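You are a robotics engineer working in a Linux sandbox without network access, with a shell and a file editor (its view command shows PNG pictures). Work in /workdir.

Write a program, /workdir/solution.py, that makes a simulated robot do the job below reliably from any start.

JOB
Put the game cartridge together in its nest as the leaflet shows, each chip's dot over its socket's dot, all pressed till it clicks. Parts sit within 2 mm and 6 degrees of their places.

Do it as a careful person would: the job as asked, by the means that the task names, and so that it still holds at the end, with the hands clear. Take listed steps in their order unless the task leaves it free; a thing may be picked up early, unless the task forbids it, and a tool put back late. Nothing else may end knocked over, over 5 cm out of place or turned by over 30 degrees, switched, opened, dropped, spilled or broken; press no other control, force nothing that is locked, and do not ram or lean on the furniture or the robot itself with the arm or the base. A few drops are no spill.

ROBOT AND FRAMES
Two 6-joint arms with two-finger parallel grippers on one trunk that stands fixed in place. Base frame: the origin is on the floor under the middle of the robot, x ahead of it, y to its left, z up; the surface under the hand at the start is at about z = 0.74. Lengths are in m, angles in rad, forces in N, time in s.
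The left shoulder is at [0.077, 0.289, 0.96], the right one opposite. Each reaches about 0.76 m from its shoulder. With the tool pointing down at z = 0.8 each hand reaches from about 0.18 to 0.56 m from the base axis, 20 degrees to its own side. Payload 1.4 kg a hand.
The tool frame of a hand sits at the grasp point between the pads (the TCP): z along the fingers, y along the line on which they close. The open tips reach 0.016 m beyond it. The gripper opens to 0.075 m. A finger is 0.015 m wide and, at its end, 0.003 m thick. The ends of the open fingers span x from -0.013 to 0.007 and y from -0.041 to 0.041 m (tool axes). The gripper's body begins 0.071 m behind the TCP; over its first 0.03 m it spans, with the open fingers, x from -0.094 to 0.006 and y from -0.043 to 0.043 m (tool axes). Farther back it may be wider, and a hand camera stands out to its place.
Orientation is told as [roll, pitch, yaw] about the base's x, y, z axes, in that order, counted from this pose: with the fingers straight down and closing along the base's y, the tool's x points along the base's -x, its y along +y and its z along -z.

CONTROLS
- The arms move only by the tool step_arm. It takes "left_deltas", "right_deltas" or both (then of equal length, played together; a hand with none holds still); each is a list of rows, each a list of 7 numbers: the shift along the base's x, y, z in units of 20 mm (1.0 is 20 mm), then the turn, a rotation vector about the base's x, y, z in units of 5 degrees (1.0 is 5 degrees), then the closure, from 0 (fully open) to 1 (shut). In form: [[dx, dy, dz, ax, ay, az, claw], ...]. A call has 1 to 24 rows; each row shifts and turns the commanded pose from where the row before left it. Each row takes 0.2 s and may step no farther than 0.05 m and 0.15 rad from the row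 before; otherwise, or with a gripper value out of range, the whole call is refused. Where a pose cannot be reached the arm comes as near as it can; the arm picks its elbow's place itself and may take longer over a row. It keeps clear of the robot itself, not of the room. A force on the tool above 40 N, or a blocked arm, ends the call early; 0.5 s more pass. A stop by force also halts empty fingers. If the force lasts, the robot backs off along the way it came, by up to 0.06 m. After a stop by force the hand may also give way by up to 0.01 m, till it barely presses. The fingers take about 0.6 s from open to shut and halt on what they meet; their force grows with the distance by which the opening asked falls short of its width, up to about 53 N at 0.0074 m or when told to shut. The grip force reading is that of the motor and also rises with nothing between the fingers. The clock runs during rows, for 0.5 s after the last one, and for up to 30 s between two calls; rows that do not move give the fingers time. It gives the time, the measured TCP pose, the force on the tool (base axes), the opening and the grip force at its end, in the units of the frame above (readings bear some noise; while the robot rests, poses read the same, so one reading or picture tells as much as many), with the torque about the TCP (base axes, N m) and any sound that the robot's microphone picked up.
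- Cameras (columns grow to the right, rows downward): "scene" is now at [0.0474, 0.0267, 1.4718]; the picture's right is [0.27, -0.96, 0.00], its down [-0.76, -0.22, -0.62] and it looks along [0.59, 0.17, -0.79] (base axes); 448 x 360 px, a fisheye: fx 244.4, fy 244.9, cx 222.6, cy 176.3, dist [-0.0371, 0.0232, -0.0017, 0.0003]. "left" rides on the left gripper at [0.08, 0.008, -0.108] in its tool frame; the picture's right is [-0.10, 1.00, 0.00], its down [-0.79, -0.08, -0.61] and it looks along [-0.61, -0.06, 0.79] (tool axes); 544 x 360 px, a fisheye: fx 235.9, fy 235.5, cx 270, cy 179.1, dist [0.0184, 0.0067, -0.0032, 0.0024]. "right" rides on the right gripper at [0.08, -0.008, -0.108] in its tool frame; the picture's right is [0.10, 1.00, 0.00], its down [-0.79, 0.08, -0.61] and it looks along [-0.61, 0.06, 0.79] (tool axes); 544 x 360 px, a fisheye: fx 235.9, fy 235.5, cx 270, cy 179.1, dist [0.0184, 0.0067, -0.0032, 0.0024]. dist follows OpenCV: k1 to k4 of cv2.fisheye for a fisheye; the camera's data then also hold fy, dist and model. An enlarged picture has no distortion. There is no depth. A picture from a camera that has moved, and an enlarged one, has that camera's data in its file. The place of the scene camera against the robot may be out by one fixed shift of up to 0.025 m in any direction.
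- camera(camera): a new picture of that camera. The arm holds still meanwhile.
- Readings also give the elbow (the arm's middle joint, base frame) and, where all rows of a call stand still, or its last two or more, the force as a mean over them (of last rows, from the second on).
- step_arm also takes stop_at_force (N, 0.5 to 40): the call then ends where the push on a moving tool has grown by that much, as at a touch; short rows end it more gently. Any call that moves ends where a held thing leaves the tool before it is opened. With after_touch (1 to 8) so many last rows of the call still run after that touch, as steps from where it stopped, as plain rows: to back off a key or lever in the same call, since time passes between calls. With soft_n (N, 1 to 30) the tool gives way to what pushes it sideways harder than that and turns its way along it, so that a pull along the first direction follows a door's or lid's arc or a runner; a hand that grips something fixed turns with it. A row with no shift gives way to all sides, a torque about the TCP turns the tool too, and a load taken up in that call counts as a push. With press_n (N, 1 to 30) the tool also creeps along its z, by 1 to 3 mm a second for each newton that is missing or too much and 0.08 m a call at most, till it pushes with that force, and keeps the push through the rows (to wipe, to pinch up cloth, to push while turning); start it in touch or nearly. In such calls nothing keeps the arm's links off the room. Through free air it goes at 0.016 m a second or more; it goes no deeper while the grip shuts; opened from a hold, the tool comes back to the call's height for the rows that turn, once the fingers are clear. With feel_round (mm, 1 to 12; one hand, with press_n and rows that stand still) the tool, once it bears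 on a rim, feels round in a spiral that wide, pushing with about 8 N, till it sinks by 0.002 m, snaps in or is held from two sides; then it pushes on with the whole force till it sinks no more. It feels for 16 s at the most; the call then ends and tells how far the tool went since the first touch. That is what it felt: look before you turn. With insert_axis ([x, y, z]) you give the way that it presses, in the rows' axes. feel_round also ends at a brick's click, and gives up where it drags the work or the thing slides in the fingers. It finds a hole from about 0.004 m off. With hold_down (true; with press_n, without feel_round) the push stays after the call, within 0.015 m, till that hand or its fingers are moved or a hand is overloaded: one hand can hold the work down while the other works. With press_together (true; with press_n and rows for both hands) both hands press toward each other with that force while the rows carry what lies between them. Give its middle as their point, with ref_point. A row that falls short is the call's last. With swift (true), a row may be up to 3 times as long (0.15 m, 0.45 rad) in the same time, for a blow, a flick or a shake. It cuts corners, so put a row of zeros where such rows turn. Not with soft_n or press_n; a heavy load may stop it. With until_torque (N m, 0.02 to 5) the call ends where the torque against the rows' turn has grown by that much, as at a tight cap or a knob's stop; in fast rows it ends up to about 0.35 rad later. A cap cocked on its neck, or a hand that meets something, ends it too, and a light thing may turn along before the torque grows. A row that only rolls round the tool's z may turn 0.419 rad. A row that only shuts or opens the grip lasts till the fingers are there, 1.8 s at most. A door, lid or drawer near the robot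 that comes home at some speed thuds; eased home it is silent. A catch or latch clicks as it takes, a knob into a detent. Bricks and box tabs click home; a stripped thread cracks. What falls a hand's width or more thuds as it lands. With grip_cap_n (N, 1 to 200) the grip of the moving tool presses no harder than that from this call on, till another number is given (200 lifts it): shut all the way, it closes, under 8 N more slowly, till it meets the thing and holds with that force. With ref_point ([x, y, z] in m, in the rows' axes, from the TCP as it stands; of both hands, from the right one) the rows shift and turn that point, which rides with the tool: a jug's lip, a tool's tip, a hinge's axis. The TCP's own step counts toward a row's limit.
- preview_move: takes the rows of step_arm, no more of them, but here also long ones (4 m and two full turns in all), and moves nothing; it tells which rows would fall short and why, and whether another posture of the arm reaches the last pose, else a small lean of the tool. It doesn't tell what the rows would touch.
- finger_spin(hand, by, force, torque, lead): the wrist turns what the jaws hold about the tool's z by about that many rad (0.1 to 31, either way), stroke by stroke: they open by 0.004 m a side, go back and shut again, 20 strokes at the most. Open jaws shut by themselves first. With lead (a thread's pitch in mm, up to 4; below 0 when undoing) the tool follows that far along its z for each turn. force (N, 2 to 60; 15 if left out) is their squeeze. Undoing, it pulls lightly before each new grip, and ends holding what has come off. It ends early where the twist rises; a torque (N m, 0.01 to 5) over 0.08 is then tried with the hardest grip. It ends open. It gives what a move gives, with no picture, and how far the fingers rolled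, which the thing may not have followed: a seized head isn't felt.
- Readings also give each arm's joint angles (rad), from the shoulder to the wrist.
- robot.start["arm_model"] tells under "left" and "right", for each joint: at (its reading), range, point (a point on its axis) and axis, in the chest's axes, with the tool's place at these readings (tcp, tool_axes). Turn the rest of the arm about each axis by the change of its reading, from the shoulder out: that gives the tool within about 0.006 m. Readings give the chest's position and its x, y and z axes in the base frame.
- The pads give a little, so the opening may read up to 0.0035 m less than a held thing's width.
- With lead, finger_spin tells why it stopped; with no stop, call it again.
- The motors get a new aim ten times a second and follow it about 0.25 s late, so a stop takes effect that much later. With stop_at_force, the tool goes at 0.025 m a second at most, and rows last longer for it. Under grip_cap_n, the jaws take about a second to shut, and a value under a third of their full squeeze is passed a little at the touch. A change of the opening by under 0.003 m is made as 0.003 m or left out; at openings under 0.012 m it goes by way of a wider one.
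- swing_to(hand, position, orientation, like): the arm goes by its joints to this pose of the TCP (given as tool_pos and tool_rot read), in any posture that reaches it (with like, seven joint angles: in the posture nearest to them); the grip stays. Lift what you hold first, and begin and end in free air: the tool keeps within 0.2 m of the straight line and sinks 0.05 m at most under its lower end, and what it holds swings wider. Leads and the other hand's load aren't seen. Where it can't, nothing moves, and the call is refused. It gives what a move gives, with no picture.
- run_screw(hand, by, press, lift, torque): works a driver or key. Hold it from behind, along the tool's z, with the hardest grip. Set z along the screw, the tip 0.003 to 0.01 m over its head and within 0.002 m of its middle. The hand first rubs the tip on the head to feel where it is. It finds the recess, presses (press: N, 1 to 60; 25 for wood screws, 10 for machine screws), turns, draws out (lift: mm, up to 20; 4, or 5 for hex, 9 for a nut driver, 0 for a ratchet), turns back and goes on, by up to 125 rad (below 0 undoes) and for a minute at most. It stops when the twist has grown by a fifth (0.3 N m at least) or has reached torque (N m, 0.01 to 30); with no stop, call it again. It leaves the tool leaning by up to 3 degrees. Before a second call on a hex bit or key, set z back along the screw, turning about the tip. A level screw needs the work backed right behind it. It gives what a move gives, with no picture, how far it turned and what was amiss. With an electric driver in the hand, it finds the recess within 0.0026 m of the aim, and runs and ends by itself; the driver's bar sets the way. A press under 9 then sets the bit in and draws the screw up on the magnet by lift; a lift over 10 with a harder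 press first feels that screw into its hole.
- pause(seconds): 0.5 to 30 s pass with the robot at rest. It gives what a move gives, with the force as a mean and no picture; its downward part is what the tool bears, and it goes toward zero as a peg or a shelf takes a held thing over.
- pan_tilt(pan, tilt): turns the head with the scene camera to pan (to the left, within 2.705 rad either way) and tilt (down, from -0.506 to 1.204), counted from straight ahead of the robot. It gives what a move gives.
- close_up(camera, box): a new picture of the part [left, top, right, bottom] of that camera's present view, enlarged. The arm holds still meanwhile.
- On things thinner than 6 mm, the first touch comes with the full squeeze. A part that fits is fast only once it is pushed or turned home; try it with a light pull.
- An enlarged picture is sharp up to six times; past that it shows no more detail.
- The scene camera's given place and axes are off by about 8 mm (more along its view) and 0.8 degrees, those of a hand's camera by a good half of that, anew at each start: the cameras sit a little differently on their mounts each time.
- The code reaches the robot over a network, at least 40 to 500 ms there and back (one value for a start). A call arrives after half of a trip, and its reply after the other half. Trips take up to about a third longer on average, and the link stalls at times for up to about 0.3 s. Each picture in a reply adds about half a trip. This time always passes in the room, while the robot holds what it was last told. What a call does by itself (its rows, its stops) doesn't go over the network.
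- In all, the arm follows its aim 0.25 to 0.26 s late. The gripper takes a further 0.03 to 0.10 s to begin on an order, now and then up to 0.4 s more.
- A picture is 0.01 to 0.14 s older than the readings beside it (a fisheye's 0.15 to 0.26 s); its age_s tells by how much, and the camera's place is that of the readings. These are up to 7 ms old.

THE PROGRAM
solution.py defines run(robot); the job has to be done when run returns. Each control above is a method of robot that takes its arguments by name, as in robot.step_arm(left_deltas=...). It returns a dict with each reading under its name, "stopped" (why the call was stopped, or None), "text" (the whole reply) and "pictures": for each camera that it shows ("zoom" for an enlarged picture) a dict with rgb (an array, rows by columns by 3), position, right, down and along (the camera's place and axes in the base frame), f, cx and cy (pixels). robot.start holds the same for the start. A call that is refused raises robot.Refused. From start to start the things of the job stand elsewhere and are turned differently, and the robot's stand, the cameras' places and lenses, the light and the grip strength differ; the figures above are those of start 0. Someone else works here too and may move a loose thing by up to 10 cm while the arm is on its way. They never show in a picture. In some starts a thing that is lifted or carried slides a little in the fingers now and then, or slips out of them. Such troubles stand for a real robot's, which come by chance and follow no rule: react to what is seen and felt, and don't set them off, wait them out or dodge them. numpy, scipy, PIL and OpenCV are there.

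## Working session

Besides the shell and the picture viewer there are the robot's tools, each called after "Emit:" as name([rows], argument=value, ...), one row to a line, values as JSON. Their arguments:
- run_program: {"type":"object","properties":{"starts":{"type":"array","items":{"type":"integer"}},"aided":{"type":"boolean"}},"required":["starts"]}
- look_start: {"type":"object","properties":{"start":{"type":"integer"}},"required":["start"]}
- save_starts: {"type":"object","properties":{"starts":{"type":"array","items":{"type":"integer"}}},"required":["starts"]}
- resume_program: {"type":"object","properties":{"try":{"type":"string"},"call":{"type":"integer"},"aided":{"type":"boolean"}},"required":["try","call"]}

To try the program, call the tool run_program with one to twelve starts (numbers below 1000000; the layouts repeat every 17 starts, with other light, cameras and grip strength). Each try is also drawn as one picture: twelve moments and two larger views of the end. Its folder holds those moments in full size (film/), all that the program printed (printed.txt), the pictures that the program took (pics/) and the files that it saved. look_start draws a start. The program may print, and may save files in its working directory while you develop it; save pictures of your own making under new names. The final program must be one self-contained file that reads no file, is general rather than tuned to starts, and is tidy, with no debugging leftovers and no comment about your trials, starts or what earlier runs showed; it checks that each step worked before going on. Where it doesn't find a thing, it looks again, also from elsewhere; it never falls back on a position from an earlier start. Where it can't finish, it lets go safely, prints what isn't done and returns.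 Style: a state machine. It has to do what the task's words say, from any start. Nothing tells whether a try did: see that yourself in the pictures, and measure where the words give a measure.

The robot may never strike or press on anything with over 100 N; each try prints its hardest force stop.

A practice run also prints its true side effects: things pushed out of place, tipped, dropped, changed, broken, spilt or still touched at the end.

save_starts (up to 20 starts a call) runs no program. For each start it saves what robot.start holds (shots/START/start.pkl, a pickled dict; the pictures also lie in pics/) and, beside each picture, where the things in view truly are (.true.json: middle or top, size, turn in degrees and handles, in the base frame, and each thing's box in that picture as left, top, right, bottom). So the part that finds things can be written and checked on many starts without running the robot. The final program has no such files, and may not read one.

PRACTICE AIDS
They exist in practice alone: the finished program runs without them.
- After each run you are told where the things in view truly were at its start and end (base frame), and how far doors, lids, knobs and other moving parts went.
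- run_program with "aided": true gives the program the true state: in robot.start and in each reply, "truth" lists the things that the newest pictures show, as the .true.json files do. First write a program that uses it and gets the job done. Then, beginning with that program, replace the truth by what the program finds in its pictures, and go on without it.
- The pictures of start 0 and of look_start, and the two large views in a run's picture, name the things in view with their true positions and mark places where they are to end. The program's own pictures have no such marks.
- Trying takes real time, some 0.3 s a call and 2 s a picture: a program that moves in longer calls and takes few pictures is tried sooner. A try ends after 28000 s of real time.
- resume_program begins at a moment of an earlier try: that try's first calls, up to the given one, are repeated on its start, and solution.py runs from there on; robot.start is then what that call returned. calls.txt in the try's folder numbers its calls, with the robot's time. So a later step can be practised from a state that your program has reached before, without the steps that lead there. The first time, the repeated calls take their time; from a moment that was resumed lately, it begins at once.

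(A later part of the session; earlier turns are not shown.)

Emit:
run_program(starts=[10,6,0], aided=true)

```text
start 10: the program ran to its end; ended at 68 s after 51 calls; force stops 0; side effects: none; picture: runs/006_start10/film.png
truly, at the start (base frame, m): cartridge board middle [0.445, 0.25, 0.763], turned 90.0 degrees; game chip middle [0.46, -0.015, 0.762], turned -90.0 degrees; save chip middle [0.39, -0.015, 0.762], turned 90.0 degrees; lock chip middle [0.32, -0.015, 0.762], turned 0.0 degrees; coin cell middle [0.425, -0.08, 0.759], turned -90.0 degrees; tin shield middle [0.355, -0.08, 0.759], turned -90.0 degrees; cartridge front shell middle [0.309, 0.304, 0.754], turned -36.0 degrees; white parts box inner wall middle [0.322, -0.6, 0.741], turned to 0.0 degrees (shut 90.0, open 0.0); white parts box wall top middle [0.322, -0.625, 0.741], turned to -0.0 degrees (shut 90.0, open 0.0); teal job tray middle [0.375, 0.11, 0.767], turned -90.0 degrees; cartridge back shell middle [0.41, 0.11, 0.76], turned -90.0 degrees; white parts box front wall middle [0.322, -0.651, 0.741], turned to -0.0 degrees (shut 90.0, open 0.0); white parts box right front ear middle [0.213, -0.648, 0.741], turned to -0.0 degrees (shut 90.0, open 0.0); white parts box left front ear middle [0.431, -0.648, 0.741], turned to -0.0 degrees (shut 90.0, open 0.0); leaflet middle [0.63, 0.11, 0.873], turned -90.0 degrees; white parts box middle [0.322, -0.75, 0.741], turned -180.0 degrees
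truly, at the end (base frame, m): cartridge board middle [0.445, 0.25, 0.763], turned 90.0 degrees; game chip middle [0.46, -0.015, 0.762], turned -90.0 degrees; save chip middle [0.39, -0.015, 0.762], turned 90.0 degrees; lock chip middle [0.32, -0.015, 0.762], turned 0.0 degrees; coin cell middle [0.425, -0.08, 0.759], turned -90.0 degrees; tin shield middle [0.355, -0.08, 0.759], turned -90.0 degrees; cartridge front shell middle [0.309, 0.304, 0.754], turned -36.0 degrees; cartridge back shell middle [0.41, 0.11, 0.76], turned -90.0 degrees; teal job tray middle [0.375, 0.11, 0.767], turned -90.0 degrees; leaflet middle [0.63, 0.11, 0.873], turned -90.0 degrees; white parts box inner wall middle [0.322, -0.6, 0.741], turned to 0.0 degrees (shut 90.0, open 0.0); white parts box wall top middle [0.322, -0.625, 0.741], turned to -0.0 degrees (shut 90.0, open 0.0); white parts box front wall middle [0.322, -0.651, 0.741], turned to -0.0 degrees (shut 90.0, open 0.0); white parts box right front ear middle [0.213, -0.648, 0.741], turned to -0.0 degrees (shut 90.0, open 0.0); white parts box left front ear middle [0.431, -0.648, 0.741], turned to -0.0 degrees (shut 90.0, open 0.0); white parts box middle [0.322, -0.75, 0.741], turned -180.0 degrees
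truly, parts that move: white parts box inner wall turns from 90 (shut) to 0 (open) degrees: 0 at the start, 0 to 0 on the way, 0 at the end; white parts box wall top turns from 90 (shut) to 0 (open) degrees: -0 at the start, -0 to -0 on the way, -0 at the end; white parts box front wall turns from 90 (shut) to 0 (open) degrees: -0 at the start, -0 to -0 on the way, -0 at the end; white parts box right front ear turns from 90 (shut) to 0 (open) degrees: -0 at the start, -0 to -0 on the way, -0 at the end; white parts box left front ear turns from 90 (shut) to 0 (open) degrees: -0 at the start, -0 to -0 on the way, -0 at the end
right [ 0.3  -0.4   0.95] err [-2.4 -0.1  2.7] [-0.2  0.6 -0.6] F [1.9, -0.8, 1.4] None t 0.8
left [0.41 0.11 0.83] err [-3.7  2.9  2.7] [0.4 0.7 1.5] F [-4.5, 2.2, 0.7] None t 3.4
0 [ -4 -18 -10  -8 -11  -9] [ 4 18 10  8 11  9] [-0.6, 0.4, 0.8]
1 [ -4 -11 -20  -1  -9 -14] [ 5 12 21  2 10 15] [0.9, 0.2, 1.5]
2 [ -6 -16 -10  -8  -9  -7] [ 8 18 12 10 11  9] [0.2, 0.5, 1.0]
3 [ -6 -11 -10  -2  -9  -9] [ 9 14 13  5 12 12] [-1.1, 1.1, 1.2]
4 [ 0 -9 -5 -4 -7 -6] [ 4 13  9  8 11 10] [-1.3, 1.9, 0.6]
5 [ -4  -4 -17   1  -9  -6] [ 9  9 22  4 14 11] [0.5, 0.4, 1.8]
6 [  3 -11  -5  -4  -4  -1] [ 3 17 11 10 10  7] [1.0, 0.2, 1.6]
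7 [ 0 -9 -6  5 -5 -9] [ 7 16 13  2 12 16] [-0.9, 0.8, 0.8]
8 [ 1 -6 -5 -1 -5 -1] [ 7 14 13  9 13  9] [1.8, 1.3, 1.2]
9 [ 7 -7 -3 -1 -4 -4] [ 2 16 12 10 13 13] [0.5, 0.0, 1.1]
10 [  8  -2 -10   8   0   5] [ 2 12 20  2 10  5] [1.3, 0.9, 1.7]
11 [ 7  1 -3  1 -2 -4] [ 4 10 14 10 13 15] [0.5, 0.2, 0.9]
12 [ 1 -2 -5  8  0 -1] [11 14 17  4 12 13] [1.1, 0.6, 0.4]
13 [ 5 -7  8 -1  2  3] [ 8 20  5 14 11 10] [0.0, -0.1, 1.8]
14 [ 8  5 -6 10  2 -2] [ 6  9 20  4 12 16] [1.1, 0.4, 0.5]
15 [14  3  1  8  3  1] [ 1 12 14  7 12 14] [1.3, -0.3, 1.0]
16 [12 -2 11  8  7  8] [ 4 18  5  8  9  8] [-0.4, 2.2, 0.9]
17 [10 -4  9 10  3  8] [ 7 21  8  7 14  9] [0.6, 0.7, 0.5]
18 [14  7 -3 13  5 10] [ 4 11 21  5 13  8] [0.9, 0.8, 1.3]
19 [14  3  8 13  7  6] [ 5 16 11  6 12 13] [0.2, 0.5, 0.8]
19 [12  7 -3 17  7  8] [ 7 12 22  2 12 11] [1.1, -0.1, 1.0]
19 [ 8  7  2 10  7 -1] [11 12 17  9 12 20] [0.7, 0.0, 1.0]
19 [14  5  9  5  9  5] [ 5 14 10 14 10 14] [0.0, 0.7, 1.9]
19 [17  8  1 13  9  6] [ 2 11 18  6 10 13] [-0.5, 1.2, 0.4]

start 6: the program ran to its end; ended at 61 s after 64 calls; force stops 0; side effects: none; picture: runs/006_start6/film.png
truly, at the start (base frame, m): cartridge board middle [0.445, 0.2, 0.763], turned 90.0 degrees; game chip middle [0.46, -0.065, 0.762], turned -90.0 degrees; save chip middle [0.39, -0.065, 0.762], turned 90.0 degrees; lock chip middle [0.32, -0.065, 0.762], turned 0.0 degrees; coin cell middle [0.425, -0.13, 0.759], turned -90.0 degrees; tin shield middle [0.355, -0.13, 0.759], turned -90.0 degrees; cartridge front shell middle [0.42, 0.293, 0.753], turned 178.0 degrees; cartridge back shell middle [0.41, 0.06, 0.76], turned -90.0 degrees; teal job tray middle [0.375, 0.06, 0.767], turned -90.0 degrees; white parts box inner wall middle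 [0.322, -0.65, 0.741], turned to 0.0 degrees (shut 90.0, open 0.0); white parts box wall top middle [0.322, -0.675, 0.741], turned to -0.0 degrees (shut 90.0, open 0.0); white parts box front wall middle [0.322, -0.701, 0.741], turned to -0.0 degrees (shut 90.0, open 0.0); white parts box right front ear middle [0.213, -0.698, 0.741], turned to -0.0 degrees (shut 90.0, open 0.0); white parts box left front ear middle [0.431, -0.698, 0.741], turned to -0.0 degrees (shut 90.0, open 0.0); leaflet middle [0.63, 0.06, 0.873], turned -90.0 degrees; white parts box middle [0.322, -0.8, 0.741], turned -180.0 degrees
truly, at the end (base frame, m): cartridge board middle [0.445, 0.2, 0.763], turned 90.0 degrees; game chip middle [0.46, -0.065, 0.762], turned -90.0 degrees; save chip middle [0.39, -0.065, 0.762], turned 90.0 degrees; lock chip middle [0.32, -0.065, 0.762], turned 0.0 degrees; coin cell middle [0.425, -0.13, 0.759], turned -90.0 degrees; tin shield middle [0.355, -0.13, 0.759], turned -90.0 degrees; cartridge front shell middle [0.42, 0.293, 0.753], turned 178.0 degrees; cartridge back shell middle [0.41, 0.06, 0.76], turned -90.0 degrees; teal job tray middle [0.375, 0.06, 0.767], turned -90.0 degrees; leaflet middle [0.63, 0.06, 0.873], turned -90.0 degrees; white parts box inner wall middle [0.322, -0.65, 0.741], turned to 0.0 degrees (shut 90.0, open 0.0); white parts box wall top middle [0.322, -0.675, 0.741], turned to -0.0 degrees (shut 90.0, open 0.0); white parts box front wall middle [0.322, -0.701, 0.741], turned to -0.0 degrees (shut 90.0, open 0.0); white parts box right front ear middle [0.213, -0.698, 0.741], turned to -0.0 degrees (shut 90.0, open 0.0); white parts box left front ear middle [0.431, -0.698, 0.741], turned to -0.0 degrees (shut 90.0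, open 0.0)
truly, parts that move: white parts box inner wall turns from 90 (shut) to 0 (open) degrees: 0 at the start, 0 to 0 on the way, 0 at the end; white parts box wall top turns from 90 (shut) to 0 (open) degrees: -0 at the start, -0 to -0 on the way, -0 at the end; white parts box front wall turns from 90 (shut) to 0 (open) degrees: -0 at the start, -0 to -0 on the way, -0 at the end; white parts box right front ear turns from 90 (shut) to 0 (open) degrees: -0 at the start, -0 to -0 on the way, -0 at the end; white parts box left front ear turns from 90 (shut) to 0 (open) degrees: -0 at the start, -0 to -0 on the way, -0 at the end
right [ 0.3  -0.4   0.95] err [-0.9 -2.4  6.2] [-0.3 -0.4  0.2] F [-0.2, -0.9, 1.5] None t 1.1
left [0.41 0.06 0.83] err [-4.2  4.2  3.6] [0.4 0.2 1.1] F [-3.9, 3.4, -0.5] None t 3.8
0 [ -8 -21  -8 -10 -16 -10] [ 8 21  8 10 16 10] [1.0, -0.6, 1.3]
1 [ -6 -19  -8  -5 -14 -10] [ 7 20  9  6 15 11] [-1.0, 1.3, 0.3]
2 [ -6 -19  -2  -5 -14 -10] [ 8 21  4  7 16 12] [0.3, 0.4, 1.4]
3 [ -3 -19  -2  -5  -9  -8] [ 6 22  5  8 12 11] [0.9, 0.7, 1.9]
4 [ -1 -19  -2  -3  -5  -1] [ 5 23  6  7  9  5] [-1.2, 1.2, 0.3]
5 [ -1 -16  -2  -3  -5   1] [ 6 21  7  8 10  4] [-1.2, 1.3, 1.2]
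6 [  3 -16   1  -3  -5   1] [ 3 22  5  9 11  5] [-0.4, -0.3, 1.7]
7 [  3 -10   1   5  -4   1] [ 4 17  6  2 11  6] [-2.6, 1.5, -0.1]
8 [  3 -10   3   4  -4   1] [ 5 18  5  4 12  7] [-0.1, -0.8, 1.5]
9 [ 3 -9  1  5 -4  1] [ 6 18  8  4 13  8] [-1.9, 2.2, 0.8]
10 [ 6 -9  1  5  0  2] [ 4 19  9  5 10  8] [-2.6, 0.6, 1.7]
11 [ 6 -9  1  5  0  2] [ 5 20 10  6 11  9] [-1.9, 2.1, 0.9]
12 [ 6 -9  5  4  2  2] [ 6 21  7  8 10 10] [0.5, -0.5, 0.7]
13 [ 6 -9 10  4  2  2] [ 7 22  3  9 11 11] [0.9, -0.3, 1.5]
14 [10 -9 10  5  5  4] [ 4 23  4  9  9 10] [0.4, 0.7, 0.6]
15 [11 -2 10 12  5  9] [ 4 17  5  3 10  6] [-1.3, 1.4, 1.5]
16 [11 -3 12 11  5  9] [ 5 19  4  5 11  7] [0.7, -0.4, 1.5]
17 [11 -2 12 12  5  9] [ 6 19  5  5 12  8] [-0.7, 1.0, 1.0]
18 [15 -2 12 14  9  9] [ 3 20  6  4  9  9] [-2.2, 2.9, 1.1]
19 [15 -2 12 14  9  9] [ 4 21  7  5 10 10] [-1.3, 1.7, 0.5]
20 [15 -2 13 12  9  9] [ 5 22  7  8 11 11] [1.1, -0.1, 1.5]
21 [15 -2 19 14 10 15] [ 6 23  2  7 11  6] [-1.0, 0.8, 0.7]
22 [15 -2 19 12 12 18] [ 7 24  3 10 10  4] [1.1, 0.1, 1.1]
23 [17  5 19 21 12 18] [ 6 18  4  2 11  5] [-1.2, 1.3, 1.2]
24 [17  5 19 19 12 18] [ 7 19  5  5 12  6] [0.0, 0.5, 1.0]
25 [20  7 19 21 16 20] [ 5 18  6  4  9  5] [-1.8, 1.5, 1.5]
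26 [20  7 19 21 16 20] [ 6 19  7  5 10  6] [-0.6, 0.8, 1.1]
27 [20  5 20 19 16 20] [ 7 22  7  8 11  7] [1.1, 0.6, 1.2]
28 [24  7 22 19 19 22] [ 4 21  6  9  9  6] [-0.6, 0.5, 1.6]
29 [24  5 29 19 19 22] [ 5 24  0 10 10  7] [0.8, -0.7, 1.0]

start 0: the program crashed; ended at 6 s after 4 calls; force stops 0; side effects: none; picture: runs/006_start0/film.png
truly, at the start (base frame, m): cartridge board middle [0.395, 0.15, 0.763], turned 90.0 degrees; game chip middle [0.41, -0.115, 0.762], turned -90.0 degrees; save chip middle [0.34, -0.115, 0.762], turned 90.0 degrees; lock chip middle [0.27, -0.115, 0.762], turned 0.0 degrees; coin cell middle [0.375, -0.18, 0.759], turned -90.0 degrees; tin shield middle [0.305, -0.18, 0.759], turned -90.0 degrees; cartridge front shell middle [0.231, 0.008, 0.754], turned 46.0 degrees; cartridge back shell middle [0.36, 0.01, 0.76], turned -90.0 degrees; teal job tray middle [0.325, 0.01, 0.767], turned -90.0 degrees; leaflet middle [0.58, 0.01, 0.873], turned -90.0 degrees
truly, at the end (base frame, m): cartridge board middle [0.395, 0.15, 0.763], turned 90.0 degrees; game chip middle [0.41, -0.115, 0.762], turned -90.0 degrees; save chip middle [0.34, -0.115, 0.762], turned 90.0 degrees; lock chip middle [0.27, -0.115, 0.762], turned 0.0 degrees; coin cell middle [0.375, -0.18, 0.759], turned -90.0 degrees; tin shield middle [0.305, -0.18, 0.759], turned -90.0 degrees; cartridge front shell middle [0.231, 0.008, 0.754], turned 46.0 degrees; cartridge back shell middle [0.36, 0.01, 0.76], turned -90.0 degrees; teal job tray middle [0.325, 0.01, 0.767], turned -90.0 degrees; leaflet middle [0.58, 0.01, 0.873], turned -90.0 degrees; white parts box inner wall middle [0.272, -0.7, 0.741], turned to 0.0 degrees (shut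 90.0, open 0.0); white parts box wall top middle [0.272, -0.725, 0.741], turned to -0.0 degrees (shut 90.0, open 0.0); white parts box front wall middle [0.272, -0.751, 0.741], turned to -0.0 degrees (shut 90.0, open 0.0); white parts box left front ear middle [0.381, -0.749, 0.741], turned to -0.0 degrees (shut 90.0, open 0.0); white parts box right front ear middle [0.163, -0.749, 0.741], turned to -0.0 degrees (shut 90.0, open 0.0)
truly, parts that move: white parts box inner wall turns from 90 (shut) to 0 (open) degrees: 0 at the start, 0 to 0 on the way, 0 at the end; white parts box wall top turns from 90 (shut) to 0 (open) degrees: -0 at the start, -0 to -0 on the way, -0 at the end; white parts box front wall turns from 90 (shut) to 0 (open) degrees: -0 at the start, -0 to -0 on the way, -0 at the end; white parts box left front ear turns from 90 (shut) to 0 (open) degrees: -0 at the start, -0 to -0 on the way, -0 at the end; white parts box right front ear turns from 90 (shut) to 0 (open) degrees: -0 at the start, -0 to -0 on the way, -0 at the end
right [ 0.3  -0.4   0.95] err [-5.7  4.2 -0.5] [-0.4  1.1 -1.3] F [-3.4, 0.9, -1.4] None t 2.4
left [0.36 0.01 0.83] err [-5.   3.6  4.7] [-0.   0.9  1.8] F [-2.8, 3.7, -0.8] None t 4.2
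Traceback (most recent call last):
  File "solution.py", line 95, in run
    D.play(h,[k.fk(q+amp*(-1)**i*x) for i,x in enumerate(np.linspace(2.2,.6,17))]+[k.fk(q)]*2);show(a,q)
    ~~~~~~^^^^^^^^^^^^^^^^^^^^^^^^^^^^^^^^^^^^^^^^^^^^^^^^^^^^^^^^^^^^^^^^^^^^^^^^^^^^^^^^^^^^
  File "solution.py", line 47, in play
    s.r=s.robot.step_arm(**{h+'_deltas':rows[i:i+24]},**kw)
        ~~~~~~~~~~~~~~~~^^^^^^^^^^^^^^^^^^^^^^^^^^^^^^^^^^^
Refused: row 2 steps farther than a row can; nothing moved
```

```bash
cd /workdir; ls -la; ls runs; cat kin0.py; cat dv.py
```

```text
total 100
drwxr-xr-x  7 agent agent 4096 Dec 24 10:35 .
drwxr-xr-x 22 root  root  4096 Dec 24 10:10 ..
-rw-r--r--  1 agent agent  901 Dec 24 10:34 an1.py
-rw-r--r--  1 agent agent 1760 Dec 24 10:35 an2.py
-rw-r--r--  1 agent agent 6471 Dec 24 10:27 ba.py
-rw-r--r--  1 agent agent 4279 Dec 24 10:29 board.pkl
-rw-r--r--  1 agent agent 1514 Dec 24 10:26 dv.py
-rw-r--r--  1 agent agent 3801 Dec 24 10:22 kin0.py
-rw-r--r--  1 agent agent 2361 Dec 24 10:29 m_board.py
-rw-r--r--  1 agent agent 1099 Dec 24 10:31 m_front.py
-rw-r--r--  1 agent agent 2789 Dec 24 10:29 m_nest.py
-rw-r--r--  1 agent agent 2602 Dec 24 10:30 m_small.py
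-rw-r--r--  1 agent agent  568 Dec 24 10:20 mont.py
-rw-r--r--  1 agent agent 2744 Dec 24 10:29 nest.pkl
drwxr-xr-x  2 agent agent 4096 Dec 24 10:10 pics
drwxr-xr-x 11 agent agent 4096 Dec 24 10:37 runs
drwxr-xr-x 19 agent agent 4096 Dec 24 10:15 shots
-rw-r--r--  1 agent agent 5325 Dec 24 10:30 small.pkl
-rw-r--r--  1 agent agent 5355 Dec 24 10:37 solution.py
drwxr-xr-x  3 agent agent 4096 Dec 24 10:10 start0
drwxr-xr-x  2 agent agent 4096 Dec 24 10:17 v
002_start10
003_start0
004_start0
004_start10
005_start0
005_start10
006_start0
006_start10
006_start6
import numpy as np, pickle, time
from scipy.spatial.transform import Rotation as Rot
DOWN=np.diag([-1.,1.,-1.])
J6=[0,1,3,4,5,6]
def rv(v): return Rot.from_rotvec(v).as_matrix()
def lg(R): return Rot.from_matrix(R).as_rotvec()
def mk(R,p):
    T=np.eye(4);T[:3,:3]=R;T[:3,3]=p;return T
def tool(p,yaw=0,pitch=0,roll=0):
    "pitch>0: fingers point away from camera side"
    return mk(rv([0,0,np.radians(yaw)])@rv([np.radians(roll),0,0])@rv([0,-np.radians(pitch),0])@DOWN,p)
def read(r,h): return mk(Rot.from_euler('xyz',r[h+'_tool_rot']).as_matrix()@DOWN,r[h+'_tool_pos'])
class Kin:
    def __init__(s,start,h):
        m=start['arm_model'][h];c=np.array(start['chest position'])
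        s.at=np.array(m['at'])[J6];s.rng=np.array(m['range'])[J6]
        s.pt=np.array(m['point'])[J6]+c;a=np.array(m['axis'])[J6];s.ax=a/np.linalg.norm(a,axis=1)[:,None]
        s.T0=mk(Rot.from_matrix(np.array(m['tool_axes']).T).as_matrix(),np.array(m['tcp'])+c)
    def fk(s,q,jac=False):
        T=np.eye(4);A=[];P=[]
        for i in range(6):
            A.append(T[:3,:3]@s.ax[i]);P.append(T[:3,:3]@s.pt[i]+T[:3,3])
            R=rv(s.ax[i]*(q[i]-s.at[i]));T=T@mk(R,s.pt[i]-R@s.pt[i])
        T=T@s.T0
        if not jac:return T
        A=np.array(A);return T,np.vstack([np.cross(A,T[:3,3]-np.array(P)).T,A.T])
    def ik(s,T,q):
        q=np.array(q,float)
        for _ in range(60):
            F,J=s.fk(q,True);e=np.r_[T[:3,3]-F[:3,3],lg(T[:3,:3]@F[:3,:3].T)]
            if np.abs(e).max()<1e-6:break
            d=np.linalg.solve(J.T@J+1e-5*np.eye(6),J.T@e);d*=min(1,.4/np.abs(d).max())
            q=np.clip(q+d,s.rng[:,0],s.rng[:,1])
        return q,np.abs(e).max()
class Dev:
    def __init__(s,robot):
        s.robot=robot;s.r=robot.start;s.log=[];s.pics=[]
        s.kin={h:Kin(robot.start,h) for h in('left','right')}
        s.cmd={h:read(s.r,h) for h in s.kin};s.g={h:0. for h in s.kin}
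    def q(s,h): return np.array(s.r[h+'_joint angles'])[J6]
    def play(s,h,Ts,g=None,**kw):
        if g is not None:s.g[h]=g
        rows=[];c=s.cmd[h]
        for T in Ts:
            rows.append([float(x) for x in np.r_[(T[:3,3]-c[:3,3])/.02,np.degrees(lg(T[:3,:3]@c[:3,:3].T))/5,s.g[h]]]);c=T
        for i in range(0,len(rows),24):
            s.r=s.robot.step_arm(**{h+'_deltas':rows[i:i+24]},**kw)
        s.cmd[h]=c;s.log.append((h,c,s.g[h],s.r));return s.r
    def go(s,h,T,g=None,v=.03,**kw):
        c=s.cmd[h];d=T[:3,3]-c[:3,3];w=lg(T[:3,:3]@c[:3,:3].T)
        n=int(max(1,np.ceil(np.linalg.norm(d)/v),np.ceil(np.linalg.norm(w)/.14)))
        r=s.play(h,[mk(rv(w*(i+1)/n)@c[:3,:3],c[:3,3]+d*(i+1)/n) for i in range(n)],g,**kw)
        M=read(r,h)
        print(h,np.round(T[:3,3],4),'err',np.round((M[:3,3]-T[:3,3])*1e3,1),np.round(np.degrees(lg(M[:3,:3]@T[:3,:3].T)),1),'F',r[h+'_wrist_force'],r['stopped'],'t',r['time_s'])
        return r
    def cam(s,h):
        y=.008 if h=='left' else -.008;k=1 if h=='left' else -1
        C=mk(Rot.from_matrix(np.array([[-.1*k,1,0],[-.79,-.08*k,-.61],[-.61,-.06*k,.79]]).T).as_matrix(),[.08,y,-.108])
        return read(s.r,h)@C
    def shot(s,tag,h,p=None,rad=.05,box=None):
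        if p is not None:
            C=s.cam(h);x=C[:3,:3].T@(np.array(p)-C[:3,3]);r=np.hypot(x[0],x[1]);th=np.arctan2(r,x[2])
            u=np.array([270,179])+236*th*x[:2]/r;a=236*rad/np.linalg.norm(x)
            box=[int(max(0,u[0]-a)),int(max(0,u[1]-a)),int(min(544,u[0]+a)),int(min(360,u[1]+a))]
        try: r=s.robot.close_up(camera=h,box=box) if box else s.robot.camera(camera=h)
        except Exception as e: print('refused',tag,box,e);return
        s.pics.append(dict(tag=tag,hand=h,box=box,read=s.r,pic=list(r['pictures'].values())[0],truth=r.get('truth')))
    def save(s): pickle.dump(dict(log=s.log,pics=s.pics,start=s.robot.start),open('out.pkl','wb'))
import numpy as np, cv2, pickle
from kin0 import rv,lg,mk
def load(run): return pickle.load(open(f'runs/{run}/out.pkl','rb'))
def campose(p):
    from scipy.spatial.transform import Rotation as Rot
    return mk(Rot.from_matrix(np.c_[p['right'],p['down'],p['along']]).as_matrix(),np.array(p['position'])*1e3)
def proj(p,C,X):
    x=(X-C[:3,3])@C[:3,:3];return x[...,:2]/x[...,2:]*p['f']+[p['cx'],p['cy']]
def pnp(p,X,U):
    K=np.array([[p['f'],0,p['cx']],[0,p['f'],p['cy']],[0,0,1]])
    ok,r,t=cv2.solvePnP(np.array(X,float),np.array(U,float),K,None,flags=cv2.SOLVEPNP_SQPNP)
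    return np.linalg.inv(mk(rv(r.ravel()),t.ravel()))
def rect(p,C,z,hx,hy,s=10,c=(0,0),grid=5,gamma=1):
    "top view: up=+x, left=+y"
    v,u=np.mgrid[0:int(2*hx*s),0:int(2*hy*s)]
    X=np.dstack([c[0]+hx-v/s,c[1]+hy-u/s,0*u+z]);U=proj(p,C,X).astype(np.float32)
    im=cv2.remap(p['rgb'],U[...,0],U[...,1],cv2.INTER_CUBIC)
    im=(255*(im/255.)**gamma).astype(np.uint8)
    if grid:
        o=im.copy()
        for x in range(-100,101,grid):
            a=int(round((c[0]+hx-x)*s));b=int(round((c[1]+hy-x)*s))
            cv2.line(o,(0,a),(9999,a),(255,0,255),1);cv2.line(o,(b,0),(b,9999),(255,0,255),1)
        im=cv2.addWeighted(im,.65,o,.35,0)
        for x in range(-100,101,grid):
            a=int(round((c[0]+hx-x)*s));b=int(round((c[1]+hy-x)*s))
            cv2.putText(im,str(x),(2,a-2),0,.45,(255,255,0));cv2.putText(im,str(x),(b+2,12),0,.45,(255,255,0))
    return im
def save(n,im): cv2.imwrite(f'v/{n}.png',im[...,::-1])
```

```bash
cd /workdir; cat ba.py; cat m_nest.py; cat an1.py; cat an2.py
```

```text
"dev tool: bundle adjustment of part dimensions"
import numpy as np, cv2
from dv import *
from scipy.ndimage import map_coordinates as mc
class M:
    def __init__(s,counts=None,step=1.5): s.P=[];s.D=[];s.pol=[];s.name=[];s.box=[];s.cnt=[];s.fix=counts;s.step=step
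    def n(s,L,mn=1):
        k=s.fix[len(s.cnt)] if s.fix else max(mn,int(round(L/s.step)));s.cnt.append(k);return k
    def line(s,nm,a,b,pol=0,m=.7):
        a=np.array(a,float);b=np.array(b,float);L=np.linalg.norm(b-a);d=(b-a)/L;k=s.n(L-2*m)
        t=m+(L-2*m)*(np.arange(k)+.5)/k
        s.P.append(a+t[:,None]*d);s.D.append(np.tile(d,(k,1)));s.pol+=[pol]*k;s.name+=[nm]*k
    def poly(s,nm,pts,z,pol=0,m=.7,close=True):
        for i in range(len(pts)-(not close)): s.line(f'{nm}{i}',[*pts[i],z],[*pts[(i+1)%len(pts)],z],pol,m)
    def rect(s,nm,x,y,sx,sy,z,pol=0,m=.7):
        s.poly(nm,[(x+sx/2,y-sy/2),(x+sx/2,y+sy/2),(x-sx/2,y+sy/2),(x-sx/2,y-sy/2)],z,pol,m)
    def circ(s,nm,x,y,r,z,pol=0):
        k=s.n(2*np.pi*r,14);a=np.arange(k)*2*np.pi/k
        s.P.append(np.c_[x+r*np.cos(a),y+r*np.sin(a),z+0*a]);s.D.append(np.c_[-np.sin(a),np.cos(a),0*a]);s.pol+=[pol]*k;s.name+=[nm]*k
    def solid(s,x,y,sx,sy,z0,z1): s.box.append([[x-sx/2,y-sy/2,z0],[x+sx/2,y+sy/2,z1]])
    def done(s):
        s.P=np.vstack(s.P);s.D=np.vstack(s.D);s.pol=np.array(s.pol);s.name=np.array(s.name);s.box=np.array(s.box,float).reshape(-1,2,3);return s
def visible(m,C):
    if not len(m.box): return np.ones(len(m.P),bool)
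    d=C[:3,3]-m.P;d/=np.linalg.norm(d,axis=1)[:,None]
    lo=m.box[:,0]+.05;hi=m.box[:,1]-.05
    a=(lo[None]-m.P[:,None])/d[:,None];b=(hi[None]-m.P[:,None])/d[:,None]
    t0=np.minimum(a,b).max(2);t1=np.maximum(a,b).min(2)
    return ~((t1>np.maximum(t0,0)+.05).any(1))
def normals(p,C,m):
    U=proj(p,C,m.P);t=proj(p,C,m.P+.1*m.D)-U;t/=np.linalg.norm(t,axis=1)[:,None]
    return U,t,np.c_[t[:,1],-t[:,0]]   # normal points to the left of the tangent seen from above (inside)
def grads(p,sig):
    k=('g',sig)
    if k not in p:
        im=cv2.GaussianBlur(p['rgb'].astype(np.float32),(0,0),sig)
        p[k]=np.dstack([cv2.Sobel(im,-1,1,0)/8,cv2.Sobel(im,-1,0,1)/8]),im.mean(2)
    return p[k]
def strength(p,sig,U,n,pol):
    G,L=grads(p,sig);u=U.astype(np.float32)
    gx=cv2.remap(np.ascontiguousarray(G[...,:3]),u[...,0],u[...,1],cv2.INTER_CUBIC);gy=cv2.remap(np.ascontiguousarray(G[...,3:]),u[...,0],u[...,1],cv2.INTER_CUBIC)
    g=gx*n[:,None,:1]+gy*n[:,None,1:]
    s=np.sqrt((g*g).mean(2));sg=np.sign(g.sum(2))
    return np.where(sg*pol[:,None]<0,0,s),sg
def measure(p,C,m,R,mask=None):
    U,t,n=normals(p,C,m);H=p['rgb'].shape[0]
    ok=visible(m,C)&(U>4).all(1)&(U<H-5).all(1)
    if mask is not None: ok&=~mask[np.clip(U[:,1].astype(int),0,H-1),np.clip(U[:,0].astype(int),0,H-1)]
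    i=np.nonzero(ok)[0];o=np.arange(-R-1,R+1.01,.5)
    S,sg=strength(p,1. if R<6 else 1.5,U[i,None]+o[None,:,None]*n[i,None],n[i],m.pol[i])
    pk=(S[:,1:-1]>=S[:,:-2])&(S[:,1:-1]>S[:,2:])&(S[:,1:-1]>1.2)
    sc=pk*np.sqrt(S[:,1:-1])*np.exp(-.5*(o[1:-1]/(.6*R))**2);j=sc.argmax(1)+1;r=np.arange(len(i));good=sc.max(1)>0
    a,b,c=S[r,j-1],S[r,j],S[r,j+1];d=o[j]+.25*(a-c)/(a-2*b+c-1e-9)
    w=b/(b+4)
    return i[good],(U[i]+d[:,None]*n[i])[good],n[i][good],w[good],sg[r,j][good],len(i)
def nudge(C,x,c):
    R=rv(x[3:]);return mk(R,c-R@c+x[:3])@C
def coarse(p,C,m,R=90):
    best=(-1,);c=m.P.mean(0)
    for yaw in(-6,-3,0,3,6):
      for sc in(-8,0,8):
        v=c-C[:3,3];v/=np.linalg.norm(v)
        C1=nudge(C,np.r_[v*sc,0,0,np.radians(yaw)],c)
        U,t,n=normals(p,C1,m);i=np.nonzero(visible(m,C1))[0][::max(1,len(U)//150)]
        g=np.mgrid[-R:R+1:4,-R:R+1:4].reshape(2,-1).T
        S,_=strength(p,2.5,U[i,None]+g[None],n[i],m.pol[i]);s=(S/(S+3)).mean(0);k=s.argmax()
        if s[k]>best[0]:best=(s[k],C1,g[k])
    _,C1,g=best;z=((c-C1[:3,3])@C1[:3,:3])[2];C1=C1.copy();C1[:3,3]-=C1[:3,:2]@g*z/p['f'];return C1
def refine(p,C,m,Rs=(14,10,10,7,7,5,4,3,2,2),mask=None):
    c=m.P.mean(0)
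    for R in Rs:
        i,Q,n,w,sg,N=measure(p,C,m,R,mask)
        for _ in range(3):
            f=lambda x:((proj(p,nudge(C,x,c),m.P[i])-Q)*n).sum(1)
            r=f(np.zeros(6));J=np.array([(f(e*1e-4)-r)/1e-4 for e in np.eye(6)]).T
            W=w/(1+(r/(R*.3))**2)
            x=-np.linalg.solve(J.T@(J*W[:,None])+np.diag([1e-2]*3+[300]*3),J.T@(W*r));C=nudge(C,x,c)
    return C,(np.abs(r)<1).sum()/N
def draw(p,C,m,s=2,im=None):
    if im is None: im=cv2.resize((255*(p['rgb']/255.)**.75).astype(np.uint8),None,fx=s,fy=s,interpolation=cv2.INTER_CUBIC)
    U=proj(p,C,m.P)[visible(m,C)]
    for u in (U+.5)*s-.5: cv2.circle(im,tuple(int(v) for v in np.round(u*16)),14,(255,0,0),-1,cv2.LINE_AA,4)
    return im
def adjust(build,par,free,views,Rs=(4,3,2,2,1.5),show=True):
    m=build(par,M());cnt=m.cnt;c=m.P.mean(0);bias=0
    for R in Rs:
        m=build(par,M(cnt));obs=[measure(v['pic'],v['C'],m,R,v.get('mask')) for v in views]
        for _ in range(2):
            dP=[(build({**par,k:par[k]+1e-3},M(cnt)).P-m.P) for k in free]
            nv=len(views);nf=len(free);A=np.zeros((7*nv+nf,)*2);b=np.zeros(len(A));res=[]
            for k,(v,(i,Q,n,w,sg,N)) in enumerate(zip(views,obs)):
                p,C=v['pic'],v['C'];f=lambda C,P:((proj(p,C,P)-Q)*n).sum(1)
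                r0=f(C,m.P[i]);r=r0+sg*v.get('b',0)
                J=np.array([(f(nudge(C,e*1e-4,c),m.P[i])-r0)/1e-4 for e in np.eye(6)]+[sg]+[(f(C,(m.P+d)[i])-r0)/1e-3 for d in dP]).T
                W=w/(1+(r/(R*.25))**2);ix=np.r_[7*k:7*k+7,7*nv:7*nv+nf]
                A[np.ix_(ix,ix)]+=J.T@(J*W[:,None]);b[ix]+=J.T@(W*r);res.append(r)
                A[7*k+6,7*k+6]+=20;b[7*k+6]+=20*v.get('b',0)
            A+=np.diag(([1e-3]*3+[30]*3+[0])*nv+[.3]*nf);x=-np.linalg.solve(A,b)
            for k,v in enumerate(views): v['C']=nudge(v['C'],x[7*k:7*k+6],c);v['b']=v.get('b',0)+x[7*k+6]
            for k,d in zip(free,x[7*nv:]): par[k]+=d
            m=build(par,M(cnt))
    sd=np.sqrt(np.diag(np.linalg.inv(A)))[7*nv:]*.4
    if show:
        print(' '.join(f'{k}={par[k]:.2f}({s:.2f})' for k,s in zip(free,sd)))
        print('views',[(round(float(np.median(np.abs(r))),2),round(float((np.abs(r)<.7).sum()/o[5]),2),round(float(v['b']),2)) for r,o,v in zip(res,obs,views)])
    return m,res,obs
def sheet(views,m,name='a',cols=3,s=1.2):
    ims=[draw(v['pic'],v['C'],m,s) for v in views]
    while len(ims)%cols: ims.append(ims[0]*0)
    save(name,np.vstack([np.hstack(ims[i:i+cols]) for i in range(0,len(ims),cols)]))
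from ba import *
par=dict(W=84,L=128,t=6,ox=0,oy=0,zr=13,rw=29,rl=50,wi=26.6,li=47.6,zb=10.5,r1=34,r2=-3,r3=-40,rb=3,br=4.5,pz=17.5,pr=1.2,p1x=18,p1y=34,p2x=0,p2y=-40,
 gz=20,gi=31,gj=52,go=35.5,gp=56.5,ga=37,gb=16.5,fz=8,gzc=16,gic=29.5,gjc=50.5)
def build(p,m):
    g=type('o',(),p)
    m.rect('plate',g.ox,g.oy,g.W,g.L,g.t,1,5);m.solid(0,0,g.W,g.L,0,g.t)
    m.poly('rimo',[(-g.rw,g.rl),(-g.rw,-g.rl),(g.rw,-g.rl),(g.rw,g.rl)],g.zr,0,.7,False)
    m.poly('rimi',[(-g.wi,g.rl),(-g.wi,-g.li),(g.wi,-g.li),(g.wi,g.rl)],g.zr,-1,.7,False)
    m.line('mouth',(26,g.rl,g.fz),(-26,g.rl,g.fz),-1)
    for k in(-1,1): m.solid(k*(g.rw+g.wi)/2,0,g.rw-g.wi,2*g.rl,g.t,g.zr)
    m.solid(0,-(g.rl+g.li)/2,2*g.rw,g.rl-g.li,g.t,g.zr)
    for n,(y,segs) in enumerate([(g.r1,[(-26,13)]),(g.r2,[(-26,26)]),(g.r3,[(-26,-5),(5,26)])]):
        for a,b in segs:
            m.line(f'rib{n}a',(a,y-g.rb/2,g.zb),(b,y-g.rb/2,g.zb),1);m.line(f'rib{n}b',(b,y+g.rb/2,g.zb),(a,y+g.rb/2,g.zb),1)
    for x,y in[(g.p1x,g.p1y),(g.p2x,g.p2y)]:
        m.circ('boss',x,y,g.br,g.zb,1);m.circ('peg',x,y,g.pr,g.pz,1);m.solid(x,y,4.5,4.5,g.zb,g.pz-2)
    for a in(-1,1):
        for b in(-1,1):
            m.line('gi',(a*g.gi,b*g.ga,g.gz),(a*g.gi,b*g.gj,g.gz));m.line('gj',(a*g.gb,b*g.gj,g.gz),(a*g.go,b*g.gj,g.gz))
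            m.line('go',(a*g.go,b*g.ga,g.gz),(a*g.go,b*g.gj,g.gz));m.line('gp',(a*g.gb,b*g.gp,g.gz),(a*g.go,b*g.gp,g.gz))
            m.line('ga',(a*g.gi,b*g.ga,g.gz),(a*g.go,b*g.ga,g.gz),0,.4);m.line('gb',(a*g.gb,b*g.gj,g.gz),(a*g.gb,b*g.gp,g.gz),0,.4)
            m.line('gic',(a*g.gic,b*g.ga,g.gzc),(a*g.gic,b*g.gjc,g.gzc));m.line('gjc',(a*g.gb,b*g.gjc,g.gzc),(a*g.gic,b*g.gjc,g.gzc))
            m.solid(a*(g.gi+g.go)/2,b*(g.ga+g.gp)/2,g.go-g.gi,g.gp-g.ga,g.t,g.gz);m.solid(a*(g.gb+g.go)/2,b*(g.gj+g.gp)/2,g.go-g.gb,g.gp-g.gj,g.t,g.gz)
    return m.done()
if __name__=='__main__':
    import os
    if os.path.exists('nest.pkl'): par.update(pickle.load(open('nest.pkl','rb'))[0])
    m=build(par,M());V=[]
    for run,N in[('004_start10',[410,110,748]),('004_start0',[360,10,748])]:
      for v in load(run)['pics']:
        if not v['tag'].startswith('nest'):continue
        C0=np.linalg.inv(mk(np.eye(3),N))@campose(v['pic']);C=coarse(v['pic'],C0,m,70)
        v['mask']=cv2.dilate((cv2.blur(v['pic']['rgb'].max(2),(15,15))<62).astype(np.uint8),np.ones((15,15)))>0
        C,q=refine(v['pic'],C,m,mask=v['mask']);print(v['tag'],round(q,2),np.round(C[:3,3]-C0[:3,3],1),np.round(np.degrees(lg(C[:3,:3]@C0[:3,:3].T)),1));v['C']=C;V.append(v)
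    free=[k for k in par if k not in('t','r1','r3','p1x','p1y','p2x','p2y')]
    m,res,obs=adjust(build,par,free,V,(8,7,6,5,4,3,2,2,1.5))
    pickle.dump((par,[(v['tag'],v['C']) for v in V]),open('nest.pkl','wb'))
    sheet([V[i] for i in(0,1,2,3,4,5,6,7,9)],m)
from ba import *
from kin0 import *
import m_nest
np.set_printoptions(precision=1,suppress=True,linewidth=220)
par=pickle.load(open('nest.pkl','rb'))[0]
for k in 't zr zb pz gz fz gzc'.split(): par[k]-=.25
m=m_nest.build(par,M())
o=load('005_start10');h='left';k=Kin(o['start'],h);W=mk(np.eye(3),[410,110,748])
C=None
for v in o['pics']:
    p=v['pic'];C0=np.linalg.inv(W)@campose(p)
    C=coarse(p,C0,m,70);C,q=refine(p,C,m)
    Tr=read(v['read'],h);Tm=Tr.copy();Tm[:3,3]*=1e3
    X=np.linalg.inv(Tm)@campose(p)
    Tt=W@C@np.linalg.inv(X);Tt[:3,3]/=1e3
    qr=np.array(v['read'][h+'_joint angles'])[J6];qt,_=k.ik(Tt,qr);qp,_=k.ik(Tr,qr)
    if v is o['pics'][0]:q0=qr;t0=qt
    print(v['tag'].ljust(6),round(q,2),(qr-q0)*1e3,(qt-t0)*1e3,(qt-qp)*1e3,(Tt-Tr)[:3,3]*1e3,X[:3,3])
Q=np.array([np.array(x[3]['left_joint angles'])[J6] for x in o['log'][2:]])
for j in range(6):print(np.unique(Q[:,j])*1e3)
import numpy as np
from kin0 import tool,rv
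def ik(h,T):
    s=1 if h=='left' else -1
    R=T[:3,:3];p=T[:3,3]*1e3;z=R[:,2]
    w=p-44*R[:,0]-166.3*z-np.array([60,300*s,959.9])
    az=np.arctan2(w[1],w[0]);Rl=rv([0,0,-az])@R;zl=Rl[:,2]
    q5=np.arcsin(zl[1]);th=np.arctan2(-zl[0],-zl[2])   # rotation about y
    r=np.hypot(w[0],w[1])-20+74*np.sin(th);hh=w[2]+74*np.cos(th)
    d=np.hypot(r,hh);L1,L2=264,np.hypot(245,60)
    c=(d*d-L1*L1-L2*L2)/(2*L1*L2)
    if c>1:return None
    e=np.arccos(c);q2=np.arctan2(r,hh)-np.arctan2(L2*np.sin(e),L1+L2*np.cos(e));q3=e+np.arctan2(60,245)
    q4=np.pi/2-(th-q2-(q3-np.pi/2))
    q4=np.pi/2+th-q2-(q3-np.pi/2)
    Y=(rv([0,th,0])@rv([q5,0,0])).T@Rl;q6=np.arctan2(-Y[0,1],Y[1,1])
    return np.array([-s*az,q2,q3,q4,np.pi/2+s*q5,s*q6])
lo=np.array([-2.58,-1.535,.5,-1.536,.035,-2.06]);hi=np.array([3.02,2.06,3.05,1.536,3.1,2.06])
def ok(h,T):
    q=ik(h,T);return q is not None and (q>lo+.08).all() and (q<hi-.08).all()
if __name__=='__main__':
    print(ik('left',tool([.3116,.1148,.9661])),ik('right',tool([.397,-.0069,.8207],1.2,-13)),ik('left',tool([.41,.11,.86],-40,10)))
    for N in [(.36,.01),(.36,.11),(.36,-.04),(.41,.11),(.46,.11),(.46,-.04),(.46,.06),(.51,-.09),(.51,.01),(.51,.06)]:
        print('NEST',N)
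        for nm,d in[('board',(35,140)),('nest',(0,0)),('game',(50,-125)),('save',(-20,-125)),('lock',(-90,-125)),('coin',(15,-190)),('shld',(-55,-190))]:
            s=''
            for h in('left','right'):
                for yaw in(-180,-90,0,90):
                    f=[p for p in range(-40,51,5) if all(ok(h,tool([N[0]+d[0]/1e3,N[1]+d[1]/1e3,z],yaw,p)) for z in(.778,.81))]
                    s+=(f'{h[0]}{yaw}:{f[0]}..{f[-1]}' if f else '').ljust(16)
            print('  ',nm.ljust(6),s)
```

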